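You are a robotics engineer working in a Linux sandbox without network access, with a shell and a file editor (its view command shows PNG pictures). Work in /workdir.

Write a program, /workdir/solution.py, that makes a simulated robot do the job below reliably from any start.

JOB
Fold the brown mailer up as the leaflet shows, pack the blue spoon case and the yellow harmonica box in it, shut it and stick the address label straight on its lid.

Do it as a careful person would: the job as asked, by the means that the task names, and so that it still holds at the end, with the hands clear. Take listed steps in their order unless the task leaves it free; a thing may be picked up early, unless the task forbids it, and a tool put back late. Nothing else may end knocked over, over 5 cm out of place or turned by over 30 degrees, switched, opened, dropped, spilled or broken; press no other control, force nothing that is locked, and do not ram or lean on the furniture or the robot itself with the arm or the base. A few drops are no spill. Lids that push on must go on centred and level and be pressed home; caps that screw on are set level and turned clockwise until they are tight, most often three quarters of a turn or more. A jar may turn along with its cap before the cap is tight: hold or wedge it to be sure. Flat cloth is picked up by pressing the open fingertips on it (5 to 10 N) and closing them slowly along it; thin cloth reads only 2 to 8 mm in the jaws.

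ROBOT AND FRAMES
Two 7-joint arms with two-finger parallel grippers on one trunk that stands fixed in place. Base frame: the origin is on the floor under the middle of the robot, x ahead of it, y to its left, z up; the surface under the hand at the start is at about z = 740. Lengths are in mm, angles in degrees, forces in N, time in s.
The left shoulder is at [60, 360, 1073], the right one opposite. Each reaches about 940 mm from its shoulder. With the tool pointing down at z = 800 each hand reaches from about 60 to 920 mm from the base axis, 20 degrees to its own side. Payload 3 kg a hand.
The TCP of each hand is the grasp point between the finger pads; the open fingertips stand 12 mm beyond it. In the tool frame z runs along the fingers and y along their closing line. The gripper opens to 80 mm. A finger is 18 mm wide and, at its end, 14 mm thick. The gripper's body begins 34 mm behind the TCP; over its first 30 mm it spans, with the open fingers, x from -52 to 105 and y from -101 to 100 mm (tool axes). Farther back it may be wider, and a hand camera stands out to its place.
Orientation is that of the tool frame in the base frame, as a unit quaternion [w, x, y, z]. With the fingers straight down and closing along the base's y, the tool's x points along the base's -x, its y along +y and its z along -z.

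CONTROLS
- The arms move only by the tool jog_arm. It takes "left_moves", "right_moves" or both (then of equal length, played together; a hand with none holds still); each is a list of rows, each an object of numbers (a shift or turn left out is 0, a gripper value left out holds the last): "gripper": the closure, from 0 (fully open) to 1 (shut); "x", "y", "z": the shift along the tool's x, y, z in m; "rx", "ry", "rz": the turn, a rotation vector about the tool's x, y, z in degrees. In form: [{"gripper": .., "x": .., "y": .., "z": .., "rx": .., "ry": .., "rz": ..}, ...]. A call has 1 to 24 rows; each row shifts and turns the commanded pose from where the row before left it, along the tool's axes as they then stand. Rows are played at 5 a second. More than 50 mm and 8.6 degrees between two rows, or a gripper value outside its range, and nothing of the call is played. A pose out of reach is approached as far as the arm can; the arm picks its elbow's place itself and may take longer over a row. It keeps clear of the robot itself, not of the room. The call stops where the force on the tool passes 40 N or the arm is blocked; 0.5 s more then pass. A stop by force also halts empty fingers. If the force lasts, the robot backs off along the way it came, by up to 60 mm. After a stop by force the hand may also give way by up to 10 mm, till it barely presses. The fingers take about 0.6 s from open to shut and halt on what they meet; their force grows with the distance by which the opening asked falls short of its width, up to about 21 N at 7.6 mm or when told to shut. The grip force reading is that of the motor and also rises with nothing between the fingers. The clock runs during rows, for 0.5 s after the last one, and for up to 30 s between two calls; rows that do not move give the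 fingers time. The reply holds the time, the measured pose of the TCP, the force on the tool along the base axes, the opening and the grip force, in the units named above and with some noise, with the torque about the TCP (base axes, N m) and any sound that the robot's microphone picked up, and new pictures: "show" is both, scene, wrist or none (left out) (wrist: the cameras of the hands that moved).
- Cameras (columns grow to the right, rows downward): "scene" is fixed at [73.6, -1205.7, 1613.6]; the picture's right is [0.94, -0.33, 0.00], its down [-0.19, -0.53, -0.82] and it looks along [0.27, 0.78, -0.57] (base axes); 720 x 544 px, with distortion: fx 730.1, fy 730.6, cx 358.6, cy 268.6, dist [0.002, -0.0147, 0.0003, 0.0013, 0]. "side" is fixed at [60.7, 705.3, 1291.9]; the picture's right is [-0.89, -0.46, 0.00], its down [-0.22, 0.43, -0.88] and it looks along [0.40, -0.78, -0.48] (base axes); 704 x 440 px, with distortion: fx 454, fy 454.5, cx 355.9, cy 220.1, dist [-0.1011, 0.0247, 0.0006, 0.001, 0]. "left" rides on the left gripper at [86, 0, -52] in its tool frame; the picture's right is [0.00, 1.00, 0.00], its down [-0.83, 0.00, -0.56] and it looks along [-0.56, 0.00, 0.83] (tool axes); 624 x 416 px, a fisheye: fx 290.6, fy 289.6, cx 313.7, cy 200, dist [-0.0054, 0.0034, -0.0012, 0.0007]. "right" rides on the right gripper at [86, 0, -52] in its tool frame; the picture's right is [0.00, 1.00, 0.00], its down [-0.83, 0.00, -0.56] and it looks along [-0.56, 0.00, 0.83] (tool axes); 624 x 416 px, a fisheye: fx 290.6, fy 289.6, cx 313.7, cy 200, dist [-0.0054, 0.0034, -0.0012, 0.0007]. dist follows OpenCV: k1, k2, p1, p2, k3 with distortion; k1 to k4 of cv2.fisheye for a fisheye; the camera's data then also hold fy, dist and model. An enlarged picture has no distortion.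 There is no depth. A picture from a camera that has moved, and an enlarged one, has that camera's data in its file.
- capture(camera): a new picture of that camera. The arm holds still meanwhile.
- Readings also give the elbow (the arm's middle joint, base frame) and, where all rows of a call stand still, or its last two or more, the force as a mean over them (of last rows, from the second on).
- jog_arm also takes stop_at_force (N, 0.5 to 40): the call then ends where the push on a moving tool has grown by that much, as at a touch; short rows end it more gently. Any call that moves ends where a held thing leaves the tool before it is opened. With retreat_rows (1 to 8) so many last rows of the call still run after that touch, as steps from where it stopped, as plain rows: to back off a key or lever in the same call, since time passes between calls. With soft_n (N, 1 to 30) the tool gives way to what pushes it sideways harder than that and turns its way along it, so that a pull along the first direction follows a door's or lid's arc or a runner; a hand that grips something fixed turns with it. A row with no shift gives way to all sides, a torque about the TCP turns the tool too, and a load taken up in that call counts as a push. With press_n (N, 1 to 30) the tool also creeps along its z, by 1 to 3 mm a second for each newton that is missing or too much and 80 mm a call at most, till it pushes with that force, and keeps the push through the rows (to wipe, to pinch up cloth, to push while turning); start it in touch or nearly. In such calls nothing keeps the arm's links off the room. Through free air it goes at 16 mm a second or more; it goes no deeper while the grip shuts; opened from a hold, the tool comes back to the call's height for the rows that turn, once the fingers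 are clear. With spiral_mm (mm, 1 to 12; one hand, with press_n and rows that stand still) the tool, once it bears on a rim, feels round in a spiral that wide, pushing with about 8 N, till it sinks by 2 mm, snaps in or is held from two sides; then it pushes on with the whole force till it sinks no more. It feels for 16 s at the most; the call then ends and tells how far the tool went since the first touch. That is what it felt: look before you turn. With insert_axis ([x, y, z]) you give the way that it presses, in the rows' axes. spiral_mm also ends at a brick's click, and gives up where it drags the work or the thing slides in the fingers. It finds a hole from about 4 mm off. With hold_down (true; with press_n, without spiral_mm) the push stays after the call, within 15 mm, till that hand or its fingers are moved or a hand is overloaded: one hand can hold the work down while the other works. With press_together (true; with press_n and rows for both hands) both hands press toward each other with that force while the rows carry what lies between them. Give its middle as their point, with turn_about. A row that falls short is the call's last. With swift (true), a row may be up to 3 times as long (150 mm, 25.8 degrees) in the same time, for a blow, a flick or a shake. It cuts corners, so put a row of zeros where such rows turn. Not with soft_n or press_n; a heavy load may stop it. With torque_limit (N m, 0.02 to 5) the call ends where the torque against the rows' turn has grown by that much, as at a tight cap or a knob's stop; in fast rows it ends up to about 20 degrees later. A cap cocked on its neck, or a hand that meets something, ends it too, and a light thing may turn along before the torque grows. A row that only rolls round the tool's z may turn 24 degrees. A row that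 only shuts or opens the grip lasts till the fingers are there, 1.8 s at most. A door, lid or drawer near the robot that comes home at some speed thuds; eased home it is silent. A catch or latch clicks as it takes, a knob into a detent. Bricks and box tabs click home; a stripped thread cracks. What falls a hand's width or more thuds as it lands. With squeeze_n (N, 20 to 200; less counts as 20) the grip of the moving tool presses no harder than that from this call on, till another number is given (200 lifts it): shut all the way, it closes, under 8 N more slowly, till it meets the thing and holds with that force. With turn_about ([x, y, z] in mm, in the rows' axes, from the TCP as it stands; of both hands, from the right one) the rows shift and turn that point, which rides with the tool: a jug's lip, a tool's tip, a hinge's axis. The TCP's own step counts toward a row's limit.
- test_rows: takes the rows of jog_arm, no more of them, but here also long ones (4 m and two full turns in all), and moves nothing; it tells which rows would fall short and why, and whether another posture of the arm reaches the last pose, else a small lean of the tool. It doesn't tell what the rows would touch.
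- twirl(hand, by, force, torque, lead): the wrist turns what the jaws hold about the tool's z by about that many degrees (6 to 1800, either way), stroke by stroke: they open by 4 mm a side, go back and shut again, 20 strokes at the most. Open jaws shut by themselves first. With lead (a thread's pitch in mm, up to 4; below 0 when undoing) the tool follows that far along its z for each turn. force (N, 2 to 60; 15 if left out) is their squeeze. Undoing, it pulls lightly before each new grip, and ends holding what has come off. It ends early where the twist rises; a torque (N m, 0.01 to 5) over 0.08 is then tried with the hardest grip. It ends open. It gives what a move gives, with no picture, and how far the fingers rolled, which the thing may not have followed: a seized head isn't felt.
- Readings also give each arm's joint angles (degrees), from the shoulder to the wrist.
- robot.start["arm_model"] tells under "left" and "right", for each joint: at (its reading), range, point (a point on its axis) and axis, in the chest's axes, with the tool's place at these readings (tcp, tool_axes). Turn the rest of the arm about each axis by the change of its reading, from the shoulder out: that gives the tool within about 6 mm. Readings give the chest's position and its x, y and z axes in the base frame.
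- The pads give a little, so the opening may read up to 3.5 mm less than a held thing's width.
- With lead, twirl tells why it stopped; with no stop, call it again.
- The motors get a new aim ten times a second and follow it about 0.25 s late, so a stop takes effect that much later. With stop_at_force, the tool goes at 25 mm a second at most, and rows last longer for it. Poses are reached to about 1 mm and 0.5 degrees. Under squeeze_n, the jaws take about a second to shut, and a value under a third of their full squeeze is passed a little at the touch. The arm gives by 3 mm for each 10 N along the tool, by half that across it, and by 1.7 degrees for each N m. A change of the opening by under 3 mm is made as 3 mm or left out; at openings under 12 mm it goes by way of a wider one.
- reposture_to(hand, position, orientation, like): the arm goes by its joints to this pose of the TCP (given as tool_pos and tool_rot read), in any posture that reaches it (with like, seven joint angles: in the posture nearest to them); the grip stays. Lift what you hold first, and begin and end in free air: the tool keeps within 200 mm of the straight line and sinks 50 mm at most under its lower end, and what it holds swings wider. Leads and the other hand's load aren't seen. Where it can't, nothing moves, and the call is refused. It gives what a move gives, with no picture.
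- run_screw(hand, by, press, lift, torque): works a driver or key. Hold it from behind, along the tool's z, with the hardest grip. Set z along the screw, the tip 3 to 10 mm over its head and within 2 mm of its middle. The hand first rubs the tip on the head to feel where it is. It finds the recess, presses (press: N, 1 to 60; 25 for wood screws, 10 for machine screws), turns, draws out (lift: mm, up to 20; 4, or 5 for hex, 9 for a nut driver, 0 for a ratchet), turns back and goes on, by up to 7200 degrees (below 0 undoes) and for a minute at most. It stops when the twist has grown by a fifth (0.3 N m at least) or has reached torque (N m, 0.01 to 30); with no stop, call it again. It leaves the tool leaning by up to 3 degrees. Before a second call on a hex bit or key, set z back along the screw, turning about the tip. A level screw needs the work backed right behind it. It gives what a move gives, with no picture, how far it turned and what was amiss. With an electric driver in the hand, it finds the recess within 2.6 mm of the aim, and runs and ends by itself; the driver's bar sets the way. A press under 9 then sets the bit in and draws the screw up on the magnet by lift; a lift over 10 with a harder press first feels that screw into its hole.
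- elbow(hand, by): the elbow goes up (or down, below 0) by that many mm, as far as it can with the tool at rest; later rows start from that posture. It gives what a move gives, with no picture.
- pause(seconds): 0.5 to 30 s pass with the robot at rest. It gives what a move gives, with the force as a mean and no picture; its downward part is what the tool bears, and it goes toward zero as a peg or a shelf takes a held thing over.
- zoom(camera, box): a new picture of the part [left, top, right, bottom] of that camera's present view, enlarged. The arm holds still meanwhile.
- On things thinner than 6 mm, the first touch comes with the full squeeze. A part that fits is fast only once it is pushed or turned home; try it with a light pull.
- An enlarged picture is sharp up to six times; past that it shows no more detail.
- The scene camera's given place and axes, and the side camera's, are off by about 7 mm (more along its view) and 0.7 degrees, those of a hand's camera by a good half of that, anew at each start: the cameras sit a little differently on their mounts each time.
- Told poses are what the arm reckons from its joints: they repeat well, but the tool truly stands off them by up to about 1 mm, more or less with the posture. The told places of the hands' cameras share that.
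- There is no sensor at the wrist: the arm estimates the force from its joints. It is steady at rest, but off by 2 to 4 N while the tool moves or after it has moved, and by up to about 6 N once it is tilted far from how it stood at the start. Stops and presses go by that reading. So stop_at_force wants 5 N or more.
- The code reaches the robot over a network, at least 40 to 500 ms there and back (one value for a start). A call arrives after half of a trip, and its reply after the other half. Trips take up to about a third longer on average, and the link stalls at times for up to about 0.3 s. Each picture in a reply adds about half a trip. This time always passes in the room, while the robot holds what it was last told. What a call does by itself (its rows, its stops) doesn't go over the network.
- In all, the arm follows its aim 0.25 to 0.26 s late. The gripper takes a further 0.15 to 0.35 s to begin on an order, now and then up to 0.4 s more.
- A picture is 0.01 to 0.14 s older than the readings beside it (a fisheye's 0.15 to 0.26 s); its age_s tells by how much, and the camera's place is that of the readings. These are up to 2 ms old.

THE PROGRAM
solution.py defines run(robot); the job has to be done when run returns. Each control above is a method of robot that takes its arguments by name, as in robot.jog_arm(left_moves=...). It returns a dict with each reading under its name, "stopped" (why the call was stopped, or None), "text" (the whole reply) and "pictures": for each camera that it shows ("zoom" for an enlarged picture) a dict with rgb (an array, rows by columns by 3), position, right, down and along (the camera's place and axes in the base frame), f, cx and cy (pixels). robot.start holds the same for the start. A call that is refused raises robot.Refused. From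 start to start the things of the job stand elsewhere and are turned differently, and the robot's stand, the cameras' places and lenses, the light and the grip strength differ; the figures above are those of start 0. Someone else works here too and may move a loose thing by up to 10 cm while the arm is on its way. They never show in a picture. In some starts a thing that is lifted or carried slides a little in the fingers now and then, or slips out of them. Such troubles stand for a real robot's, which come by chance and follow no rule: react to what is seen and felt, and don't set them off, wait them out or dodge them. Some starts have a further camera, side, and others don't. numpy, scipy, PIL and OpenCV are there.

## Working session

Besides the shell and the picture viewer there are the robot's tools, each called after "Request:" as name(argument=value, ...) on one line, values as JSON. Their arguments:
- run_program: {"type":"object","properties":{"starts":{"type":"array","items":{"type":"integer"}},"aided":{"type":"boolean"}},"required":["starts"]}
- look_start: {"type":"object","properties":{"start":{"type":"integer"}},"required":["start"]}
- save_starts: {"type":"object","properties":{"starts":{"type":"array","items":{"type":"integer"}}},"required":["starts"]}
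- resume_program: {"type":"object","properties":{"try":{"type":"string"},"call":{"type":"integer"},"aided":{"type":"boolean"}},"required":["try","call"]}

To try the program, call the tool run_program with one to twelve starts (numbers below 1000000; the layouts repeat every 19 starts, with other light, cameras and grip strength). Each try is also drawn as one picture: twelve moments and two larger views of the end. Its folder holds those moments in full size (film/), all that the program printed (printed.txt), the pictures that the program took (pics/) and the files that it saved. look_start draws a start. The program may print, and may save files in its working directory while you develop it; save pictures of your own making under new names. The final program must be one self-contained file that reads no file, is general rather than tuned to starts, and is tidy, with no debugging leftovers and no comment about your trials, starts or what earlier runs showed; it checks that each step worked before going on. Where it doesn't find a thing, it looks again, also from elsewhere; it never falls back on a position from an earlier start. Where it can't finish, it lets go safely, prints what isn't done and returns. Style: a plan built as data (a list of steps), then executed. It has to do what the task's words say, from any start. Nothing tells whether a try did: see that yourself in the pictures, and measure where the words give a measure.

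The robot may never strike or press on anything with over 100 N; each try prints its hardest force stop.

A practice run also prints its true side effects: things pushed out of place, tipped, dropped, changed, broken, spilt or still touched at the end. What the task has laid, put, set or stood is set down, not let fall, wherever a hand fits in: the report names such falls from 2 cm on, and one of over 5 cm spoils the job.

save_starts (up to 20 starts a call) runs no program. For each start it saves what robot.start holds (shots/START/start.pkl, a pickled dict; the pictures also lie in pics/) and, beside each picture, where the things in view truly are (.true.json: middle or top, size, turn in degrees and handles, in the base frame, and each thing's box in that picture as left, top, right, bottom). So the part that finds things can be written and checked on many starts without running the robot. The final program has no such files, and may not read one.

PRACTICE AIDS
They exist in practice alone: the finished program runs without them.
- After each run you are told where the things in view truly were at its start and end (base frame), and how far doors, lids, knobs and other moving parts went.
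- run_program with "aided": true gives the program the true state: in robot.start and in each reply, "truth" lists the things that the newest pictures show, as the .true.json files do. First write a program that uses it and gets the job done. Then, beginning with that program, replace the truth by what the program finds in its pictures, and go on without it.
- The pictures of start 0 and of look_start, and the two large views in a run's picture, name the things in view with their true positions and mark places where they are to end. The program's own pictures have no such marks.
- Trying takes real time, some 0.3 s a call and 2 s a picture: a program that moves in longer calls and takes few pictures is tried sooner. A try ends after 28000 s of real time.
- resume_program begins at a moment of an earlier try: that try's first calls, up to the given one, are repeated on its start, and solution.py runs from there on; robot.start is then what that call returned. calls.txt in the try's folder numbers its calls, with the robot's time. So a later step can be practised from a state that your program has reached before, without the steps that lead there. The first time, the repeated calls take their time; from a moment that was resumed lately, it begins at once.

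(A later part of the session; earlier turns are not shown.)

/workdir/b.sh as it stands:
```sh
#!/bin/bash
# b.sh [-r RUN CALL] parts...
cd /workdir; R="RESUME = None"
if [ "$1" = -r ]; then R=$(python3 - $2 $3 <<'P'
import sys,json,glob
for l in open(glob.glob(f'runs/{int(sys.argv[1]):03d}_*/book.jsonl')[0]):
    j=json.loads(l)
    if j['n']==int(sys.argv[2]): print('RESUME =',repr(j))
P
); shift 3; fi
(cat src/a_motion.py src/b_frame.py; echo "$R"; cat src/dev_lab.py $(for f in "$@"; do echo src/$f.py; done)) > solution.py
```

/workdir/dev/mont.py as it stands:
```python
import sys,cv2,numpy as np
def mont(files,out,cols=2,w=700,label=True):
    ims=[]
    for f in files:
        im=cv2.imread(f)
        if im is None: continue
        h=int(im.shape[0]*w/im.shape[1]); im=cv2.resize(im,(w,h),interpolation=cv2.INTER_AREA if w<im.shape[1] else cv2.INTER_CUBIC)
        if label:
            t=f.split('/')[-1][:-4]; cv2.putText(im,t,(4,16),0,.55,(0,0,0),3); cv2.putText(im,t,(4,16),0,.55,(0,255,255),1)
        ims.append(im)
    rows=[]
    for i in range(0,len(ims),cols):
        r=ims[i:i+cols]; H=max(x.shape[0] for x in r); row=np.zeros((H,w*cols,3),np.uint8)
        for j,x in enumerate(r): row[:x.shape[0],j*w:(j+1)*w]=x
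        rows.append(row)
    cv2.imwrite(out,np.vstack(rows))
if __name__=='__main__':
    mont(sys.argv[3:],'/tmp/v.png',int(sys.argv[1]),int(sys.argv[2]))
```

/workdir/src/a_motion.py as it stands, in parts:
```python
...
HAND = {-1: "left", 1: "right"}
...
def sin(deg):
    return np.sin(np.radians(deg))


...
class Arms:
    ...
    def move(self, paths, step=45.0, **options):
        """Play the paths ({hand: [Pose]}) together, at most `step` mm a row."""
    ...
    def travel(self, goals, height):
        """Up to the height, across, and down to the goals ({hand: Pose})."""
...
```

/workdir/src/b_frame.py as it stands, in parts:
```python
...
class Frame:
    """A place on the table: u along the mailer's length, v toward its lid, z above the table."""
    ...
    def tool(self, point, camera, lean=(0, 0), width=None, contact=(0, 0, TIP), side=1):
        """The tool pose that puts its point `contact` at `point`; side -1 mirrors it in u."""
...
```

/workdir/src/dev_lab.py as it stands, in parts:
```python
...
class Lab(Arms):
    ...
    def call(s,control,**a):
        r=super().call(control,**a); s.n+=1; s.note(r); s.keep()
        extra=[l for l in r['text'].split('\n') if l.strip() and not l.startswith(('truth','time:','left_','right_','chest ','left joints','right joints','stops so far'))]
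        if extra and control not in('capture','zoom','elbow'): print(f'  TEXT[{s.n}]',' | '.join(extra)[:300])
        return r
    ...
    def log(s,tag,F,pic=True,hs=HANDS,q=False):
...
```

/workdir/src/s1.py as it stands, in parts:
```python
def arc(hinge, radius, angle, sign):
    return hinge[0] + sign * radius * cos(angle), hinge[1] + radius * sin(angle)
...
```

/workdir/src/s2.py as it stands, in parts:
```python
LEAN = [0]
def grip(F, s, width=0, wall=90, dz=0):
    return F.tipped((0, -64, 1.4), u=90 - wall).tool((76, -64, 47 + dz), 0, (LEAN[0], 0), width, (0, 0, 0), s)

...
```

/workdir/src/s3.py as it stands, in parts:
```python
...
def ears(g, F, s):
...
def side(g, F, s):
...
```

Request:
resume_program(try="044_start10", call=95, aided=true)

```text
start 10: the program ran to its end; ended at 227 s after 42 calls; force stops 0; side effects: sold box front is still touched; picture: runs/045_start10/film.png
truly, at the start (base frame, mm): brown mailer middle [423.0, 22.0, 741.0], turned -108.0 degrees; blue spoon case middle [384.0, 392.0, 756.0], turned -146.0 degrees; brown mailer inside top [426.0, 20.0, 743.0], turned -108.0 degrees; yellow harmonica box middle [429.0, 317.0, 757.0], turned -153.0 degrees; address label middle [398.0, -409.0, 815.0], turned -118.0 degrees; sold tray middle [406.0, 354.0, 745.0], turned -149.0 degrees; mailer leaflet middle [856.0, -1.0, 873.0], turned -94.0 degrees; brown mailer tuck flap middle [683.0, -63.0, 741.0], turned to -0.0 degrees (shut 90.0, open 0.0); brown mailer right lid wing middle [566.0, -144.0, 741.0], turned to 0.0 degrees (shut 90.0, open 0.0); brown mailer left inner wall middle [484.0, 210.0, 741.0], turned to 0.0 degrees (shut 90.0, open 0.0); brown mailer lid middle [599.0, -35.0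, 741.0], turned to 0.0 degrees (shut 90.0, open 0.0); brown mailer left wall top middle [474.0, 179.0, 741.0], turned to 0.0 degrees (shut 90.0, open 0.0); brown mailer left outer wall middle [463.0, 148.0, 741.0], turned to 0.0 degrees (shut 90.0, open 0.0); brown mailer left front ear middle [374.0, 172.0, 741.0], turned to -0.0 degrees (shut 90.0, open 0.0); brown mailer right back ear middle [471.0, -129.0, 741.0], turned to 0.0 degrees (shut 90.0, open 0.0); brown mailer back wall middle [512.0, -7.0, 741.0], turned to -0.0 degrees (shut 90.0, open 0.0)
truly, at the end (base frame, mm): brown mailer middle [519.0, 0.0, 743.0], turned -90.0 degrees; blue spoon case middle [384.0, 392.0, 756.0], turned -146.0 degrees; brown mailer inside top [523.0, 0.0, 744.0], turned -90.0 degrees; yellow harmonica box middle [429.0, 317.0, 757.0], turned -153.0 degrees; address label middle [398.0, -409.0, 815.0], turned -118.0 degrees; brown mailer left front ear middle [454.0, 128.0, 772.0], turned to -0.8 degrees (shut 90.0, open 0.0); brown mailer front wall middle [455.0, -1.0, 772.0], turned to 89.6 degrees (shut 90.0, open 0.0); brown mailer right front ear middle [484.0, -101.0, 770.0], turned to 89.4 degrees (shut 90.0, open 0.0); brown mailer left outer wall middle [518.0, 133.0, 744.0], turned to 0.5 degrees (shut 90.0, open 0.0); brown mailer right back ear middle [570.0, -97.0, 779.0], turned to 96.1 degrees (shut 90.0, open 0.0); brown mailer left wall top middle [518.0, 166.0, 745.0], turned to 1.2 degrees (shut 90.0, open 0.0); brown mailer right outer wall middle [519.0, -133.0, 742.0], turned to 0.8 degrees (shut 90.0, open 0.0); brown mailer right wall top middle [519.0, -166.0, 742.0], turned to 0.2 degrees (shut 90.0, open 0.0); brown mailer left inner wall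 middle [518.0, 198.0, 747.0], turned to 1.2 degrees (shut 90.0, open 0.0); brown mailer right lid wing middle [655.0, -115.0, 839.0], turned to 1.2 degrees (shut 90.0, open 0.0); brown mailer left back ear middle [595.0, 128.0, 769.0], turned to -0.9 degrees (shut 90.0, open 0.0)
truly, parts that move: brown mailer tuck flap turns from 90 (shut) to 0 (open) degrees: -0 at the start, -0 to -0 on the way, -0 at the end; brown mailer right lid wing turns from 90 (shut) to 0 (open) degrees: 0 at the start, 0 to 1.4 on the way, 1.2 at the end; brown mailer left inner wall turns from 90 (shut) to 0 (open) degrees: 0 at the start, 0 to 1.2 on the way, 1.2 at the end; brown mailer lid turns from 90 (shut) to 0 (open) degrees: 0 at the start, -19.1 to 0 on the way, -19.1 at the end; brown mailer left wall top turns from 90 (shut) to 0 (open) degrees: 0 at the start, 0 to 4.8 on the way, 1.2 at the end; brown mailer left outer wall turns from 90 (shut) to 0 (open) degrees: 0 at the start, 0 to 2 on the way, 0.5 at the end; brown mailer left front ear turns from 90 (shut) to 0 (open) degrees: -0 at the start, -1 to -0 on the way, -0.8 at the end; brown mailer right back ear turns from 90 (shut) to 0 (open) degrees: 0 at the start, -1.1 to 164.3 on the way, 96.1 at the end
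[99] rolled  L[-96.9 -65.2 55.7] F[4 -2 6] w3 q[58  24 -29 140  97  43 -147] R[254.8 -9.8 100.8] F[1 1 3] w0 q[-36  17  44 145  34  23 -115] box[-15 -2 22] -90 8 lwtop=5 lowal=2 rfear=89 fwal=90
[103] scooped L[-76.3 -65.5 48.6] F[0 -1 2] w3 R[166. -10.4 96.9] F[0 1 2] w0 box[0 -1 3] -90 1 lwtop=1 lowal=1 rowal=1
[108] up    L[-76.1 -65.4 48.2] F[0 0 0] w3 q[70  27 -30 137  72  26 -114] R[88.6 -9.6 114.3] F[-1 1 2] w0 q[0 18 30 137 41 20 -11] box[0 -1 3] -90 1 bwal=63
[111] open   L[-76.2 -65.4 48.1] F[-1 0 1] w3 R[108.7 -9.7 93. ] F[-2 1 2] w55 box[0 -1 3] -90 1 
[114] 180   L[-76.2 -65.3 48.2] F[0 -1 1] w3 R[90.9 -9.7 63. ] F[-1 2 2] w55 box[0 -1 3] -90 1 
[119] 210   L[-76. -65.3 48.2] F[1 0 1] w3 R[89.4 -9.5 49.2] F[-1 1 1] w44 box[0 -1 3] -90 1 
[122] 240   L[-76. -65.3 48.3] F[1 0 1] w3 R[92. -10.3 39.7] F[1 2 0] w28 box[0 -1 3] -90 1 
[127] 260   L[-76.1 -65.2 48.3] F[0 0 1] w3 R[98. -10.2 36.5] F[1 0 2] w16 box[0 -1 3] -90 1 
[131] shut   L[-76.7 -65.3 48.3] F[-3 -1 0] w3 R[99.5 -9.6 36.6] F[3 -1 1] w3 box[0 -1 3] -90 1 rfear=90
[135] done   L[-76.1 -65.2 48.2] F[1 -1 1] w3 R[98.9 -10.3 121.6] F[0 2 0] w30 box[0 -1 3] -90 1
```

```bash
cd /workdir && cat >> src/s3.py <<'E'

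def swap(g, F, s):
    """hand s takes the front wall over"""
    h, o = HAND[s], HAND[-s]
    g.move({o: [grip(F, -s, 40, 86)]}); g.move({o: [grip(F, -s, 40, 86, 50), F.tool((190, -30, 120), 0, (10, 0), 0, side=-s)]})
    LEAN[0] = 10
    g.travel({h: grip(F, s, 40, 86, 40)}, 860)
    g.move({h: [grip(F, s, 40, 86)]}, step=15); g.move({h: [grip(F, s, 0, 86)]}); g.move({h: [grip(F, s, 0, 88)]}); g.log('pinch', F, 'scene', q=True)
E
cat > src/t5.py <<'E'
def run(robot):
    g = Lab(robot); F = Frame(520, 0, -90); LEAN[0] = 15
    swap(g, F, 1); ears(g, F, -1); side(g, F, -1)
E
./b.sh -r 44 95 s1 s2 s3 t5
```

```text
(no output)
```

Request:
resume_program(try="044_start10", call=95, aided=true)

```text
start 10: the program crashed; ended at 260 s after 53 calls; force stops 1, the hardest at 43 N; side effects: sold box front is still touched; sold box left inner is still touched; picture: runs/046_start10/film.png
truly, at the start (base frame, mm): brown mailer middle [423.0, 22.0, 741.0], turned -108.0 degrees; blue spoon case middle [384.0, 392.0, 756.0], turned -146.0 degrees; brown mailer inside top [426.0, 20.0, 743.0], turned -108.0 degrees; yellow harmonica box middle [429.0, 317.0, 757.0], turned -153.0 degrees; address label middle [398.0, -409.0, 815.0], turned -118.0 degrees; sold tray middle [406.0, 354.0, 745.0], turned -149.0 degrees; mailer leaflet middle [856.0, -1.0, 873.0], turned -94.0 degrees; brown mailer tuck flap middle [683.0, -63.0, 741.0], turned to -0.0 degrees (shut 90.0, open 0.0); brown mailer right lid wing middle [566.0, -144.0, 741.0], turned to 0.0 degrees (shut 90.0, open 0.0); brown mailer left inner wall middle [484.0, 210.0, 741.0], turned to 0.0 degrees (shut 90.0, open 0.0); brown mailer lid middle [599.0, -35.0, 741.0], turned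 to 0.0 degrees (shut 90.0, open 0.0); brown mailer left wall top middle [474.0, 179.0, 741.0], turned to 0.0 degrees (shut 90.0, open 0.0); brown mailer left outer wall middle [463.0, 148.0, 741.0], turned to 0.0 degrees (shut 90.0, open 0.0); brown mailer left front ear middle [374.0, 172.0, 741.0], turned to -0.0 degrees (shut 90.0, open 0.0); brown mailer right back ear middle [471.0, -129.0, 741.0], turned to 0.0 degrees (shut 90.0, open 0.0); brown mailer back wall middle [512.0, -7.0, 741.0], turned to -0.0 degrees (shut 90.0, open 0.0)
truly, at the end (base frame, mm): brown mailer middle [521.0, -3.0, 741.0], turned -90.0 degrees; blue spoon case middle [384.0, 392.0, 756.0], turned -146.0 degrees; brown mailer inside top [525.0, -3.0, 743.0], turned -90.0 degrees; yellow harmonica box middle [429.0, 317.0, 757.0], turned -153.0 degrees; address label middle [398.0, -409.0, 815.0], turned -118.0 degrees; brown mailer left wall top middle [521.0, 100.0, 804.0], turned to 12.9 degrees (shut 90.0, open 0.0); brown mailer left inner wall middle [521.0, 70.0, 805.0], turned to 80.4 degrees (shut 90.0, open 0.0); brown mailer right front ear middle [485.0, -103.0, 770.0], turned to 88.9 degrees (shut 90.0, open 0.0); brown mailer left outer wall middle [521.0, 100.0, 771.0], turned to 90.1 degrees (shut 90.0, open 0.0); brown mailer left front ear middle [486.0, 97.0, 770.0], turned to 90.4 degrees (shut 90.0, open 0.0); brown mailer left back ear middle [571.0, 96.0, 779.0], turned to 91.5 degrees (shut 90.0, open 0.0); brown mailer front wall middle [457.0, -2.0, 771.0], turned to 89.8 degrees (shut 90.0, open 0.0); brown mailer right outer wall middle [520.0, -135.0, 746.0], turned to 9.4 degrees (shut 90.0, open 0.0); brown mailer right back ear middle [570.0, -100.0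, 779.0], turned to 95.8 degrees (shut 90.0, open 0.0); brown mailer right wall top middle [520.0, -168.0, 752.0], turned to 0.6 degrees (shut 90.0, open 0.0); brown mailer back wall middle [597.0, -3.0, 769.0], turned to 65.7 degrees (shut 90.0, open 0.0)
truly, parts that move: brown mailer tuck flap turns from 90 (shut) to 0 (open) degrees: -0 at the start, -0 to -0 on the way, -0 at the end; brown mailer right lid wing turns from 90 (shut) to 0 (open) degrees: 0 at the start, 0 to 0 on the way, 0 at the end; brown mailer left inner wall turns from 90 (shut) to 0 (open) degrees: 0 at the start, 0 to 80.4 on the way, 80.4 at the end; brown mailer lid turns from 90 (shut) to 0 (open) degrees: 0 at the start, -19.5 to 0 on the way, -19.5 at the end; brown mailer left wall top turns from 90 (shut) to 0 (open) degrees: 0 at the start, 0 to 27.8 on the way, 12.9 at the end; brown mailer left outer wall turns from 90 (shut) to 0 (open) degrees: 0 at the start, 0 to 90.7 on the way, 90.1 at the end; brown mailer left front ear turns from 90 (shut) to 0 (open) degrees: -0 at the start, -0.9 to 155.3 on the way, 90.4 at the end; brown mailer right back ear turns from 90 (shut) to 0 (open) degrees: 0 at the start, 0 to 96.3 on the way, 95.8 at the end
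 L[-68.5 56.6 45.1] F[0 -1 1] w0 q[65 42 -36 115 49 36 -15] R[75.9 -65.3 46.9] F[-1 0 2] w3 q[9 25 22 143 -12  7 -50] box[1 1 2] -90 0 bwal=61 lbear=160
[114] free   L[-149.1  39.4 108.5] F[0 0 0] w0 R[75.7 -65.4 46.8] F[0 0 3] w3 box[1 0 2] -90 0 lbear=94
[119] 90    L[-108.6 -23.3  47.1] F[-2 -1 0] w0 q[55  27 -22 134  51  23 -102] R[76.2 -65.2 46.8] F[2 2 2] w3 q[9 25 22 143 -12  7 -50] box[2 2 2] -91 0 lfear=92 bwal=62
[123] front  L[-70.4 -31.8 48.1] F[1 -1 0] w0 q[58 28 -20 132 50 22 -97] R[75.9 -65.5 46.8] F[1 0 2] w3 q[8 25 22 143 -12  7 -50] box[1 0 2] -90 0 lfear=155 bwal=63
[126] free   L[-142.4 -27.5 107.3] F[0 -1 0] w0 R[76. -65.4 46.7] F[0 1 2] w3 box[1 0 2] -90 0 lfear=90
[130] rolled  L[-255.2 -10.3 101.6] F[2 -2 1] w0 q[42  15 -32 142  61  38 -132] R[96.8 -63.7 54. ] F[-2 2 3] w3 q[-36 43 53 148 -12 -2 -71] box[11 0 43] -90 24 rowal=24 fwal=90
[134] scooped L[-167.2 -11.  98.3] F[-2 -2 2] w0 R[75.7 -63.8 47.1] F[1 0 2] w3 box[2 1 2] -90 0 liwal=7 lwtop=8 lowal=54 rowal=10
[139] up    L[-89.8 -10.8 116. ] F[-1 -2 0] w0 q[60 19 -30 134 66 34 -26] R[76.2 -63.5 47.4] F[0 4 2] w3 q[6 26 25 142 -8 10 -53] box[3 2 2] -91 0 liwal=13 lwtop=19 lowal=90 lfear=92
[142] open   L[-109.5 -10.4  94.6] F[1 -2 3] w55 R[76. -63.5 46.6] F[-1 0 1] w3 box[2 1 2] -90 0 lwtop=28 lbear=95
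[145] 180   L[-93.2 -10.  67.3] F[-5 -1 10] w55 R[76.9 -63.7 46.5] F[3 0 1] w3 box[3 1 1] -90 0 liwal=75 lwtop=15 lfear=98 bwal=65 lbear=93
  TEXT[148] stopped in row 6 (left hand): the force on the tool passed its limit at 43 N (the readings are from after the stop); the commanded pose is now the measured one
Traceback (most recent call last):
  File "solution.py", line 367, in run
    swap(g, F, 1); ears(g, F, -1); side(g, F, -1)
                                   ~~~~^^^^^^^^^^
  File "solution.py", line 350, in side
    g.move({h: [P(63, 54, -90, 20, 50), P(66, 43, -90, 13, 44)]}, step=3); g.log('210', F)
    ~~~~~~^^^^^^^^^^^^^^^^^^^^^^^^^^^^^^^^^^^^^^^^^^^^^^^^^^^^^^^^^^^^^^^
  File "solution.py", line 92, in move
    raise Trouble(reply["stopped"] or "an arm fell short of its pose")
<run_path>.Trouble: stopped in row 6 (left hand): the force on the tool passed its limit at 43 N (the readings are from after the stop); the commanded pose is now the measured one
```

```bash
cd /workdir/runs/046_start10 && python3 ../../dev/mont.py 3 520 a-1_side.png b-1_scene.png b-1_side.png
```

```text
(no output)
```

View /tmp/v.png

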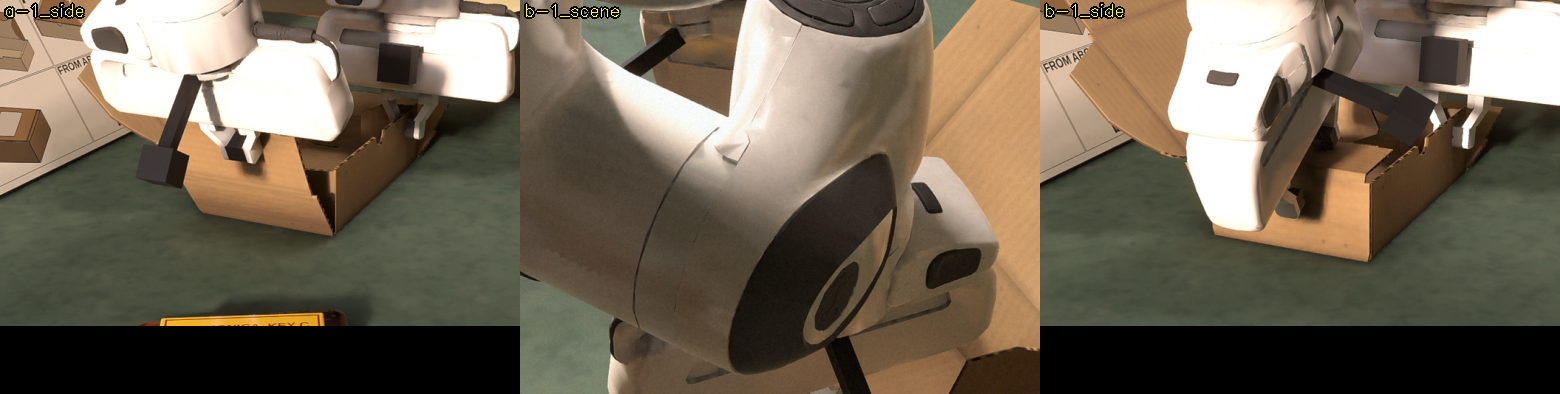

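```bash
cd /workdir && cat > src/t5.py <<'E'
def run(robot):
    g = Lab(robot); F = Frame(520, 0, -90); LEAN[0] = 10; s = -1; h = 'left'
    P = lambda u, v, z: F.tool((u, v, z), 0, (38, 0), 0, side=s)
    def A(wall, lid):
        v, z = arc(arc((64, 1.4), 59, wall, 1), 144, wall + lid, 1); e = wall + lid
        return P(79, v + 18 * sin(e), z - 27 * (1 - .7 * sin(e) ** 2))
    g.travel({h: P(200, 260, 130)}, 960)
    g.move({h: [P(200, 260, 100), P(79, 250, 110)]}); g.log('under', F, 'scene')
    for wall, lid in ((80, -5), (90, 10), (92, 22)):
        g.move({h: [A(w, l) for w, l in zip(np.linspace(62, wall, 6), np.linspace(-19, lid, 6))]}, step=8); g.call('pause', seconds=4); g.log('push', F)
        g.move({h: [A(w, l) for w, l in zip(np.linspace(wall, 58, 6), np.linspace(lid, -22, 6))]}, step=12); g.call('pause', seconds=2); g.log('free', F)
        g.call('pause', seconds=15); g.log('later', F)
    g.move({h: [P(220, 240, 130)]})
    side(g, F, -1)
E
./b.sh -r 46 126 s1 s2 s3 t5
```

```text
(no output)
```

Request:
resume_program(try="046_start10", call=126, aided=true)

```text
start 10: the program crashed; ended at 388 s after 64 calls; force stops 0; side effects: sold box front is still touched; sold box left side is still touched; sold box left inner is still touched; picture: runs/047_start10/film.png
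truly, at the start (base frame, mm): brown mailer middle [423.0, 22.0, 741.0], turned -108.0 degrees; blue spoon case middle [384.0, 392.0, 756.0], turned -146.0 degrees; brown mailer inside top [426.0, 20.0, 743.0], turned -108.0 degrees; yellow harmonica box middle [429.0, 317.0, 757.0], turned -153.0 degrees; address label middle [398.0, -409.0, 815.0], turned -118.0 degrees; sold tray middle [406.0, 354.0, 745.0], turned -149.0 degrees; mailer leaflet middle [856.0, -1.0, 873.0], turned -94.0 degrees; brown mailer tuck flap middle [683.0, -63.0, 741.0], turned to -0.0 degrees (shut 90.0, open 0.0); brown mailer right lid wing middle [566.0, -144.0, 741.0], turned to 0.0 degrees (shut 90.0, open 0.0); brown mailer left inner wall middle [484.0, 210.0, 741.0], turned to 0.0 degrees (shut 90.0, open 0.0); brown mailer lid middle [599.0, -35.0, 741.0], turned to 0.0 degrees (shut 90.0, open 0.0); brown mailer left wall top middle [474.0, 179.0, 741.0], turned to 0.0 degrees (shut 90.0, open 0.0); brown mailer left outer wall middle [463.0, 148.0, 741.0], turned to 0.0 degrees (shut 90.0, open 0.0); brown mailer left front ear middle [374.0, 172.0, 741.0], turned to -0.0 degrees (shut 90.0, open 0.0); brown mailer right back ear middle [471.0, -129.0, 741.0], turned to 0.0 degrees (shut 90.0, open 0.0); brown mailer back wall middle [512.0, -7.0, 741.0], turned to -0.0 degrees (shut 90.0, open 0.0)
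truly, at the end (base frame, mm): brown mailer middle [521.0, -1.0, 741.0], turned -90.0 degrees; blue spoon case middle [384.0, 392.0, 756.0], turned -146.0 degrees; brown mailer inside top [525.0, -1.0, 743.0], turned -90.0 degrees; yellow harmonica box middle [429.0, 317.0, 757.0], turned -153.0 degrees; address label middle [398.0, -409.0, 815.0], turned -118.0 degrees; brown mailer left inner wall middle [521.0, 77.0, 790.0], turned to 106.2 degrees (shut 90.0, open 0.0); brown mailer left wall top middle [521.0, 102.0, 804.0], turned to 20.1 degrees (shut 90.0, open 0.0); brown mailer left outer wall middle [521.0, 103.0, 771.0], turned to 89.4 degrees (shut 90.0, open 0.0); brown mailer left front ear middle [486.0, 99.0, 770.0], turned to 90.2 degrees (shut 90.0, open 0.0); brown mailer right front ear middle [485.0, -101.0, 770.0], turned to 88.9 degrees (shut 90.0, open 0.0); brown mailer left back ear middle [565.0, 99.0, 776.0], turned to 89.4 degrees (shut 90.0, open 0.0); brown mailer front wall middle [457.0, -1.0, 771.0], turned to 89.2 degrees (shut 90.0, open 0.0); brown mailer right outer wall middle [520.0, -133.0, 746.0], turned to 9.4 degrees (shut 90.0, open 0.0); brown mailer right back ear middle [565.0, -98.0, 776.0], turned to 95.7 degrees (shut 90.0, open 0.0); brown mailer right wall top middle [520.0, -166.0, 752.0], turned to 0.6 degrees (shut 90.0, open 0.0); brown mailer back wall middle [593.0, -1.0, 770.0], turned to 74.4 degrees (shut 90.0, open 0.0)
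truly, parts that move: brown mailer tuck flap turns from 90 (shut) to 0 (open) degrees: -0 at the start, -0 to 1 on the way, 0.1 at the end; brown mailer right lid wing turns from 90 (shut) to 0 (open) degrees: 0 at the start, 0 to 1.3 on the way, 1.1 at the end; brown mailer left inner wall turns from 90 (shut) to 0 (open) degrees: 0 at the start, 0 to 106.2 on the way, 106.2 at the end; brown mailer lid turns from 90 (shut) to 0 (open) degrees: 0 at the start, -20.5 to 19.1 on the way, 2.2 at the end; brown mailer left wall top turns from 90 (shut) to 0 (open) degrees: 0 at the start, 0 to 42.7 on the way, 20.1 at the end; brown mailer left outer wall turns from 90 (shut) to 0 (open) degrees: 0 at the start, 0 to 90.8 on the way, 89.4 at the end; brown mailer left front ear turns from 90 (shut) to 0 (open) degrees: -0 at the start, -0.9 to 155.3 on the way, 90.2 at the end; brown mailer right back ear turns from 90 (shut) to 0 (open) degrees: 0 at the start, 0 to 96.3 on the way, 95.7 at the end
1] w3 box[2 1 4] -90 1 lid=-17 bwal=88 fwal=89
[137] free   L[-86.9 220.5 126. ] F[1 -1 2] w0 R[75.8 -65.5 46.7] F[0 0 1] w3 box[1 0 2] -90 0 lid=-20 bwal=72 fwal=88 llwin=0
[140] later  L[-87. 220.4 125.7] F[2 -1 1] w0 R[75.7 -65.3 46.7] F[-2 2 1] w3 box[1 0 2] -90 0 bwal=69
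[145] push   L[-86.2 54.9 203.9] F[2 -1 0] w0 R[75.7 -65.5 46.3] F[2 -1 1] w3 box[1 0 4] -90 2 tfla=0 lid=5 bwal=92 fwal=90
[149] free   L[-87.2 221.5 130. ] F[0 0 9] w0 R[75.9 -65.6 46.7] F[2 -1 0] w3 box[1 0 2] -90 0 lid=-9 bwal=76 fwal=88 llwin=-1
[152] later  L[-87.4 221.5 129.8] F[0 0 8] w0 R[76. -65.7 46.7] F[2 -2 0] w3 box[1 0 2] -90 0 
[157] push   L[-88.4 19.8 194. ] F[-1 6 7] w0 R[76.1 -67.7 45.9] F[2 -4 2] w3 box[-2 -5 2] -87 0 lid=19 bwal=92
[161] free   L[-84.9 219.7 126.3] F[2 -2 2] w0 R[75.8 -65.1 46.7] F[0 1 1] w3 box[1 0 2] -90 0 lid=2 bwal=77
[164] later  L[-84.9 219.8 126.3] F[2 -1 1] w0 R[75.8 -65.1 46.7] F[0 1 1] w3 box[1 0 2] -90 0 
[169] rolled  L[-254.4 -12.6 102.6] F[2 -1 -2] w0 q[47  15 -37 142  62  38 -133] R[96.8 -64.  54.3] F[-1 2 7] w3 q[-36 43 53 148 -12 -2 -71] box[11 0 43] -90 24 bwal=73 rowal=24 fwal=90
[173] scooped L[-165.7 -13.1  98.3] F[-1 -2 1] w0 R[76. -63.6 47.1] F[1 0 2] w3 box[2 1 2] -90 0 liwal=7 lwtop=8 lowal=55 rowal=10
[178] up    L[-88.9 -12.5 115.9] F[-1 -2 0] w0 q[65 20 -35 134 68 35 -27] R[76.5 -63.3 47.1] F[2 2 2] w3 q[4 26 26 142 -10 10 -52] box[3 2 2] -91 0 liwal=13 lwtop=19 lowal=90 lfear=91
[181] open   L[-108.3 -12.6  94.7] F[-1 -1 3] w55 R[75.7 -63.8 46.8] F[1 0 2] w3 box[2 1 2] -90 0 lwtop=29
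[184] 180   L[-91.7 -12.5 65.7] F[-1 0 4] w55 R[76.4 -63.7 46.8] F[3 1 1] w3 box[2 1 1] -90 0 liwal=48 lwtop=42 lfear=92 lbear=97
[189] 210   L[-88.3 -11.4 58.6] F[0 -4 19] w44 R[75.5 -63.8 46.7] F[1 1 1] w3 box[2 1 1] -90 0 liwal=95 lwtop=22 lfear=102 lbear=93
Traceback (most recent call last):
  File "solution.py", line 378, in run
    side(g, F, -1)
    ~~~~^^^^^^^^^^
  File "solution.py", line 351, in side
    g.move({h: [P(72, 35, -90, 6, 36), P(79, 29, -90, 0, 28)]}, step=3); g.log('240', F)
    ~~~~~~^^^^^^^^^^^^^^^^^^^^^^^^^^^^^^^^^^^^^^^^^^^^^^^^^^^^^^^^^^^^^
  File "solution.py", line 92, in move
    raise Trouble(reply["stopped"] or "an arm fell short of its pose")
<run_path>.Trouble: an arm fell short of its pose
```

```bash
cd /workdir && ls && cat b.sh && cat src/a_motion.py src/b_frame.py
```

```text
b.sh
dev
pics
rect_leaf.py
runs
shots
solution.py
src
start0
summ.py
#!/bin/bash
# b.sh [-r RUN CALL] parts...
cd /workdir; R="RESUME = None"
if [ "$1" = -r ]; then R=$(python3 - $2 $3 <<'P'
import sys,json,glob
for l in open(glob.glob(f'runs/{int(sys.argv[1]):03d}_*/book.jsonl')[0]):
    j=json.loads(l)
    if j['n']==int(sys.argv[2]): print('RESUME =',repr(j))
P
); shift 3; fi
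(cat src/a_motion.py src/b_frame.py; echo "$R"; cat src/dev_lab.py $(for f in "$@"; do echo src/$f.py; done)) > solution.py
import copy
import math
from collections import namedtuple

import cv2
import numpy as np
from scipy.spatial.transform import Rotation

HANDS = ("left", "right")
SIDE = {"left": -1, "right": 1}
HAND = {-1: "left", 1: "right"}
UP = np.array([0.0, 0.0, 1.0])

Pose = namedtuple("Pose", "p R width")


class Trouble(Exception):
    """A step did not do what it should."""


def sin(deg):
    return np.sin(np.radians(deg))


def cos(deg):
    return np.cos(np.radians(deg))


def turn(x=0.0, y=0.0, z=0.0):
    """Rotation matrix of a rotation vector given in degrees."""
    return Rotation.from_rotvec([x, y, z], degrees=True).as_matrix()


def turn_of(R):
    return Rotation.from_matrix(R).as_rotvec(degrees=True)


def wrap(deg, period=360.0):
    return (deg + period / 2) % period - period / 2


def attitude(camera, lean=(0.0, 0.0)):
    """Fingers down, hand camera toward the azimuth `camera`, wrist leant along `lean` (degrees)."""
    return turn(-lean[1], lean[0]) @ turn(z=camera) @ np.diag([1.0, -1.0, -1.0])


class Arms:
    """Turns lists of tool poses into jog rows and keeps the commanded poses."""

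    def __init__(self, robot):
        self.robot = robot
        self.state = robot.start
        self.aim = {h: self.pose(h) for h in HANDS}

    def pose(self, hand):
        w, x, y, z = self.state[hand + "_tool_rot"]
        return Pose(np.array(self.state[hand + "_tool_pos"], float),
                    Rotation.from_quat([x, y, z, w]).as_matrix(), self.state[hand + "_width"])

    def force(self, hand):
        return np.array(self.state[hand + "_contact_force"], float)

    def call(self, control, **arguments):
        reply = getattr(self.robot, control)(**arguments)
        if "left_tool_pos" in reply:
            self.state = reply
        return reply

    def move(self, paths, step=45.0, **options):
        """Play the paths ({hand: [Pose]}) together, at most `step` mm a row."""
        stops = {h: [] for h in paths}
        last = dict(self.aim)
        for i in range(max(map(len, paths.values()))):
            goal = {h: path[min(i, len(path) - 1)] for h, path in paths.items()}
            swing = {h: turn_of(last[h].R.T @ g.R) for h, g in goal.items()}
            rows = max(max(np.linalg.norm(g.p - last[h].p) / step, np.linalg.norm(swing[h]) / 8.0)
                       for h, g in goal.items())
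            rows = max(1, math.ceil(rows - 1e-6))
            for h, g in goal.items():
                a = last[h]
                stops[h] += [Pose(a.p + (g.p - a.p) * k / rows, a.R @ turn(*swing[h] * k / rows), g.width)
                             for k in range(1, rows + 1)]
                last[h] = g
        count = len(next(iter(stops.values())))
        size = math.ceil(count / math.ceil(count / 24))
        for first in range(0, count, size):
            moves = {h + "_moves": [self.row(h, s) for s in stops[h][first:first + size]] for h in paths}
            reply = self.call("jog_arm", **moves, **options)
            astray = [h for h in paths if np.linalg.norm(self.pose(h).p - self.aim[h].p) > 16]
            if reply["stopped"] or astray or "commanded pose is now" in reply["text"]:
                self.settle()
                raise Trouble(reply["stopped"] or "an arm fell short of its pose")

    def row(self, hand, goal):
        at = self.aim[hand]
        numbers = np.r_[at.R.T @ (goal.p - at.p) / 1000, turn_of(at.R.T @ goal.R)]
        row = dict(zip(("x", "y", "z", "rx", "ry", "rz"), map(float, numbers)))
        if goal.width is not None:
            row["gripper"] = float(np.clip(1 - goal.width / 80, 0, 1))
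        self.aim[hand] = goal
        return row

    def settle(self):
        """After a stop the arms aim where they stand."""
        self.aim = {h: self.pose(h)._replace(width=None) for h in HANDS}

    def shifted(self, hand, shift, width=None):
        at = self.aim[hand]
        return Pose(at.p + shift, at.R, width)

    def swing(self, hand, goal, parts=6):
        """A straight path on which the wrist rolls the way that its last joint allows."""
        def split(R):
            axis = np.cross(-UP, R[:, 2])
            size = np.linalg.norm(axis)
            tilt = axis / (size + 1e-12) * math.degrees(math.atan2(size, -R[2, 2]))
            x = turn(*-tilt) @ R[:, 0]
            roll = SIDE[hand] * math.degrees(math.atan2(-x[1], -x[0]))
            return np.r_[tilt, 180 + SIDE[hand] * (wrap(roll - 80) + 80)]
        at = self.aim[hand]
        a, b = split(at.R), split(goal.R)
        path = []
        for f in np.linspace(0, 1, parts + 1)[1:]:
            c = a + (b - a) * f
            path.append(Pose(at.p + (goal.p - at.p) * f, turn(*c[:3]) @ attitude(c[3]), goal.width))
        return path

    def travel(self, goals, height):
        """Up to the height, across, and down to the goals ({hand: Pose})."""
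        paths = {}
        for hand, goal in goals.items():
            at = self.aim[hand]
            top = Pose(np.r_[at.p[:2], max(at.p[2], height)], at.R, None)
            self.aim[hand] = top
            across = self.swing(hand, goal._replace(p=np.r_[goal.p[:2], max(goal.p[2], height)]))
            self.aim[hand] = at
            paths[hand] = [top] + across + [goal]
        self.move(paths)




TABLE = 740.0
TIP = 12.0          # the fingertips stand this far beyond the TCP
BOARD = 2.8


class Frame:
    """A place on the table: u along the mailer's length, v toward its lid, z above the table."""

    def __init__(self, x, y, yaw):
        self.origin = np.array([x, y, TABLE])
        self.yaw = yaw
        self.R = turn(z=yaw)

    def world(self, point):
        return self.origin + np.asarray(point, float) @ self.R.T

    def local(self, point):
        return (point - self.origin) @ self.R

    def tipped(self, about, u=0.0, v=0.0):
        """This frame turned round its point `about` by so many degrees about u and v."""
        other = copy.copy(self)
        other.R = self.R @ turn(u, v)
        other.origin = self.world(about) - other.R @ np.asarray(about, float)
        return other

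    def tool(self, point, camera, lean=(0, 0), width=None, contact=(0, 0, TIP), side=1):
        """The tool pose that puts its point `contact` at `point`; side -1 mirrors it in u."""
        R = attitude(camera, lean)
        p = np.asarray(point, float) - R @ contact
        if side < 0:
            p, R = p * [-1, 1, 1], np.diag([-1, 1, 1]) @ R @ np.diag([1, -1, 1])
        return Pose(self.world(p), self.R @ R, width)
```

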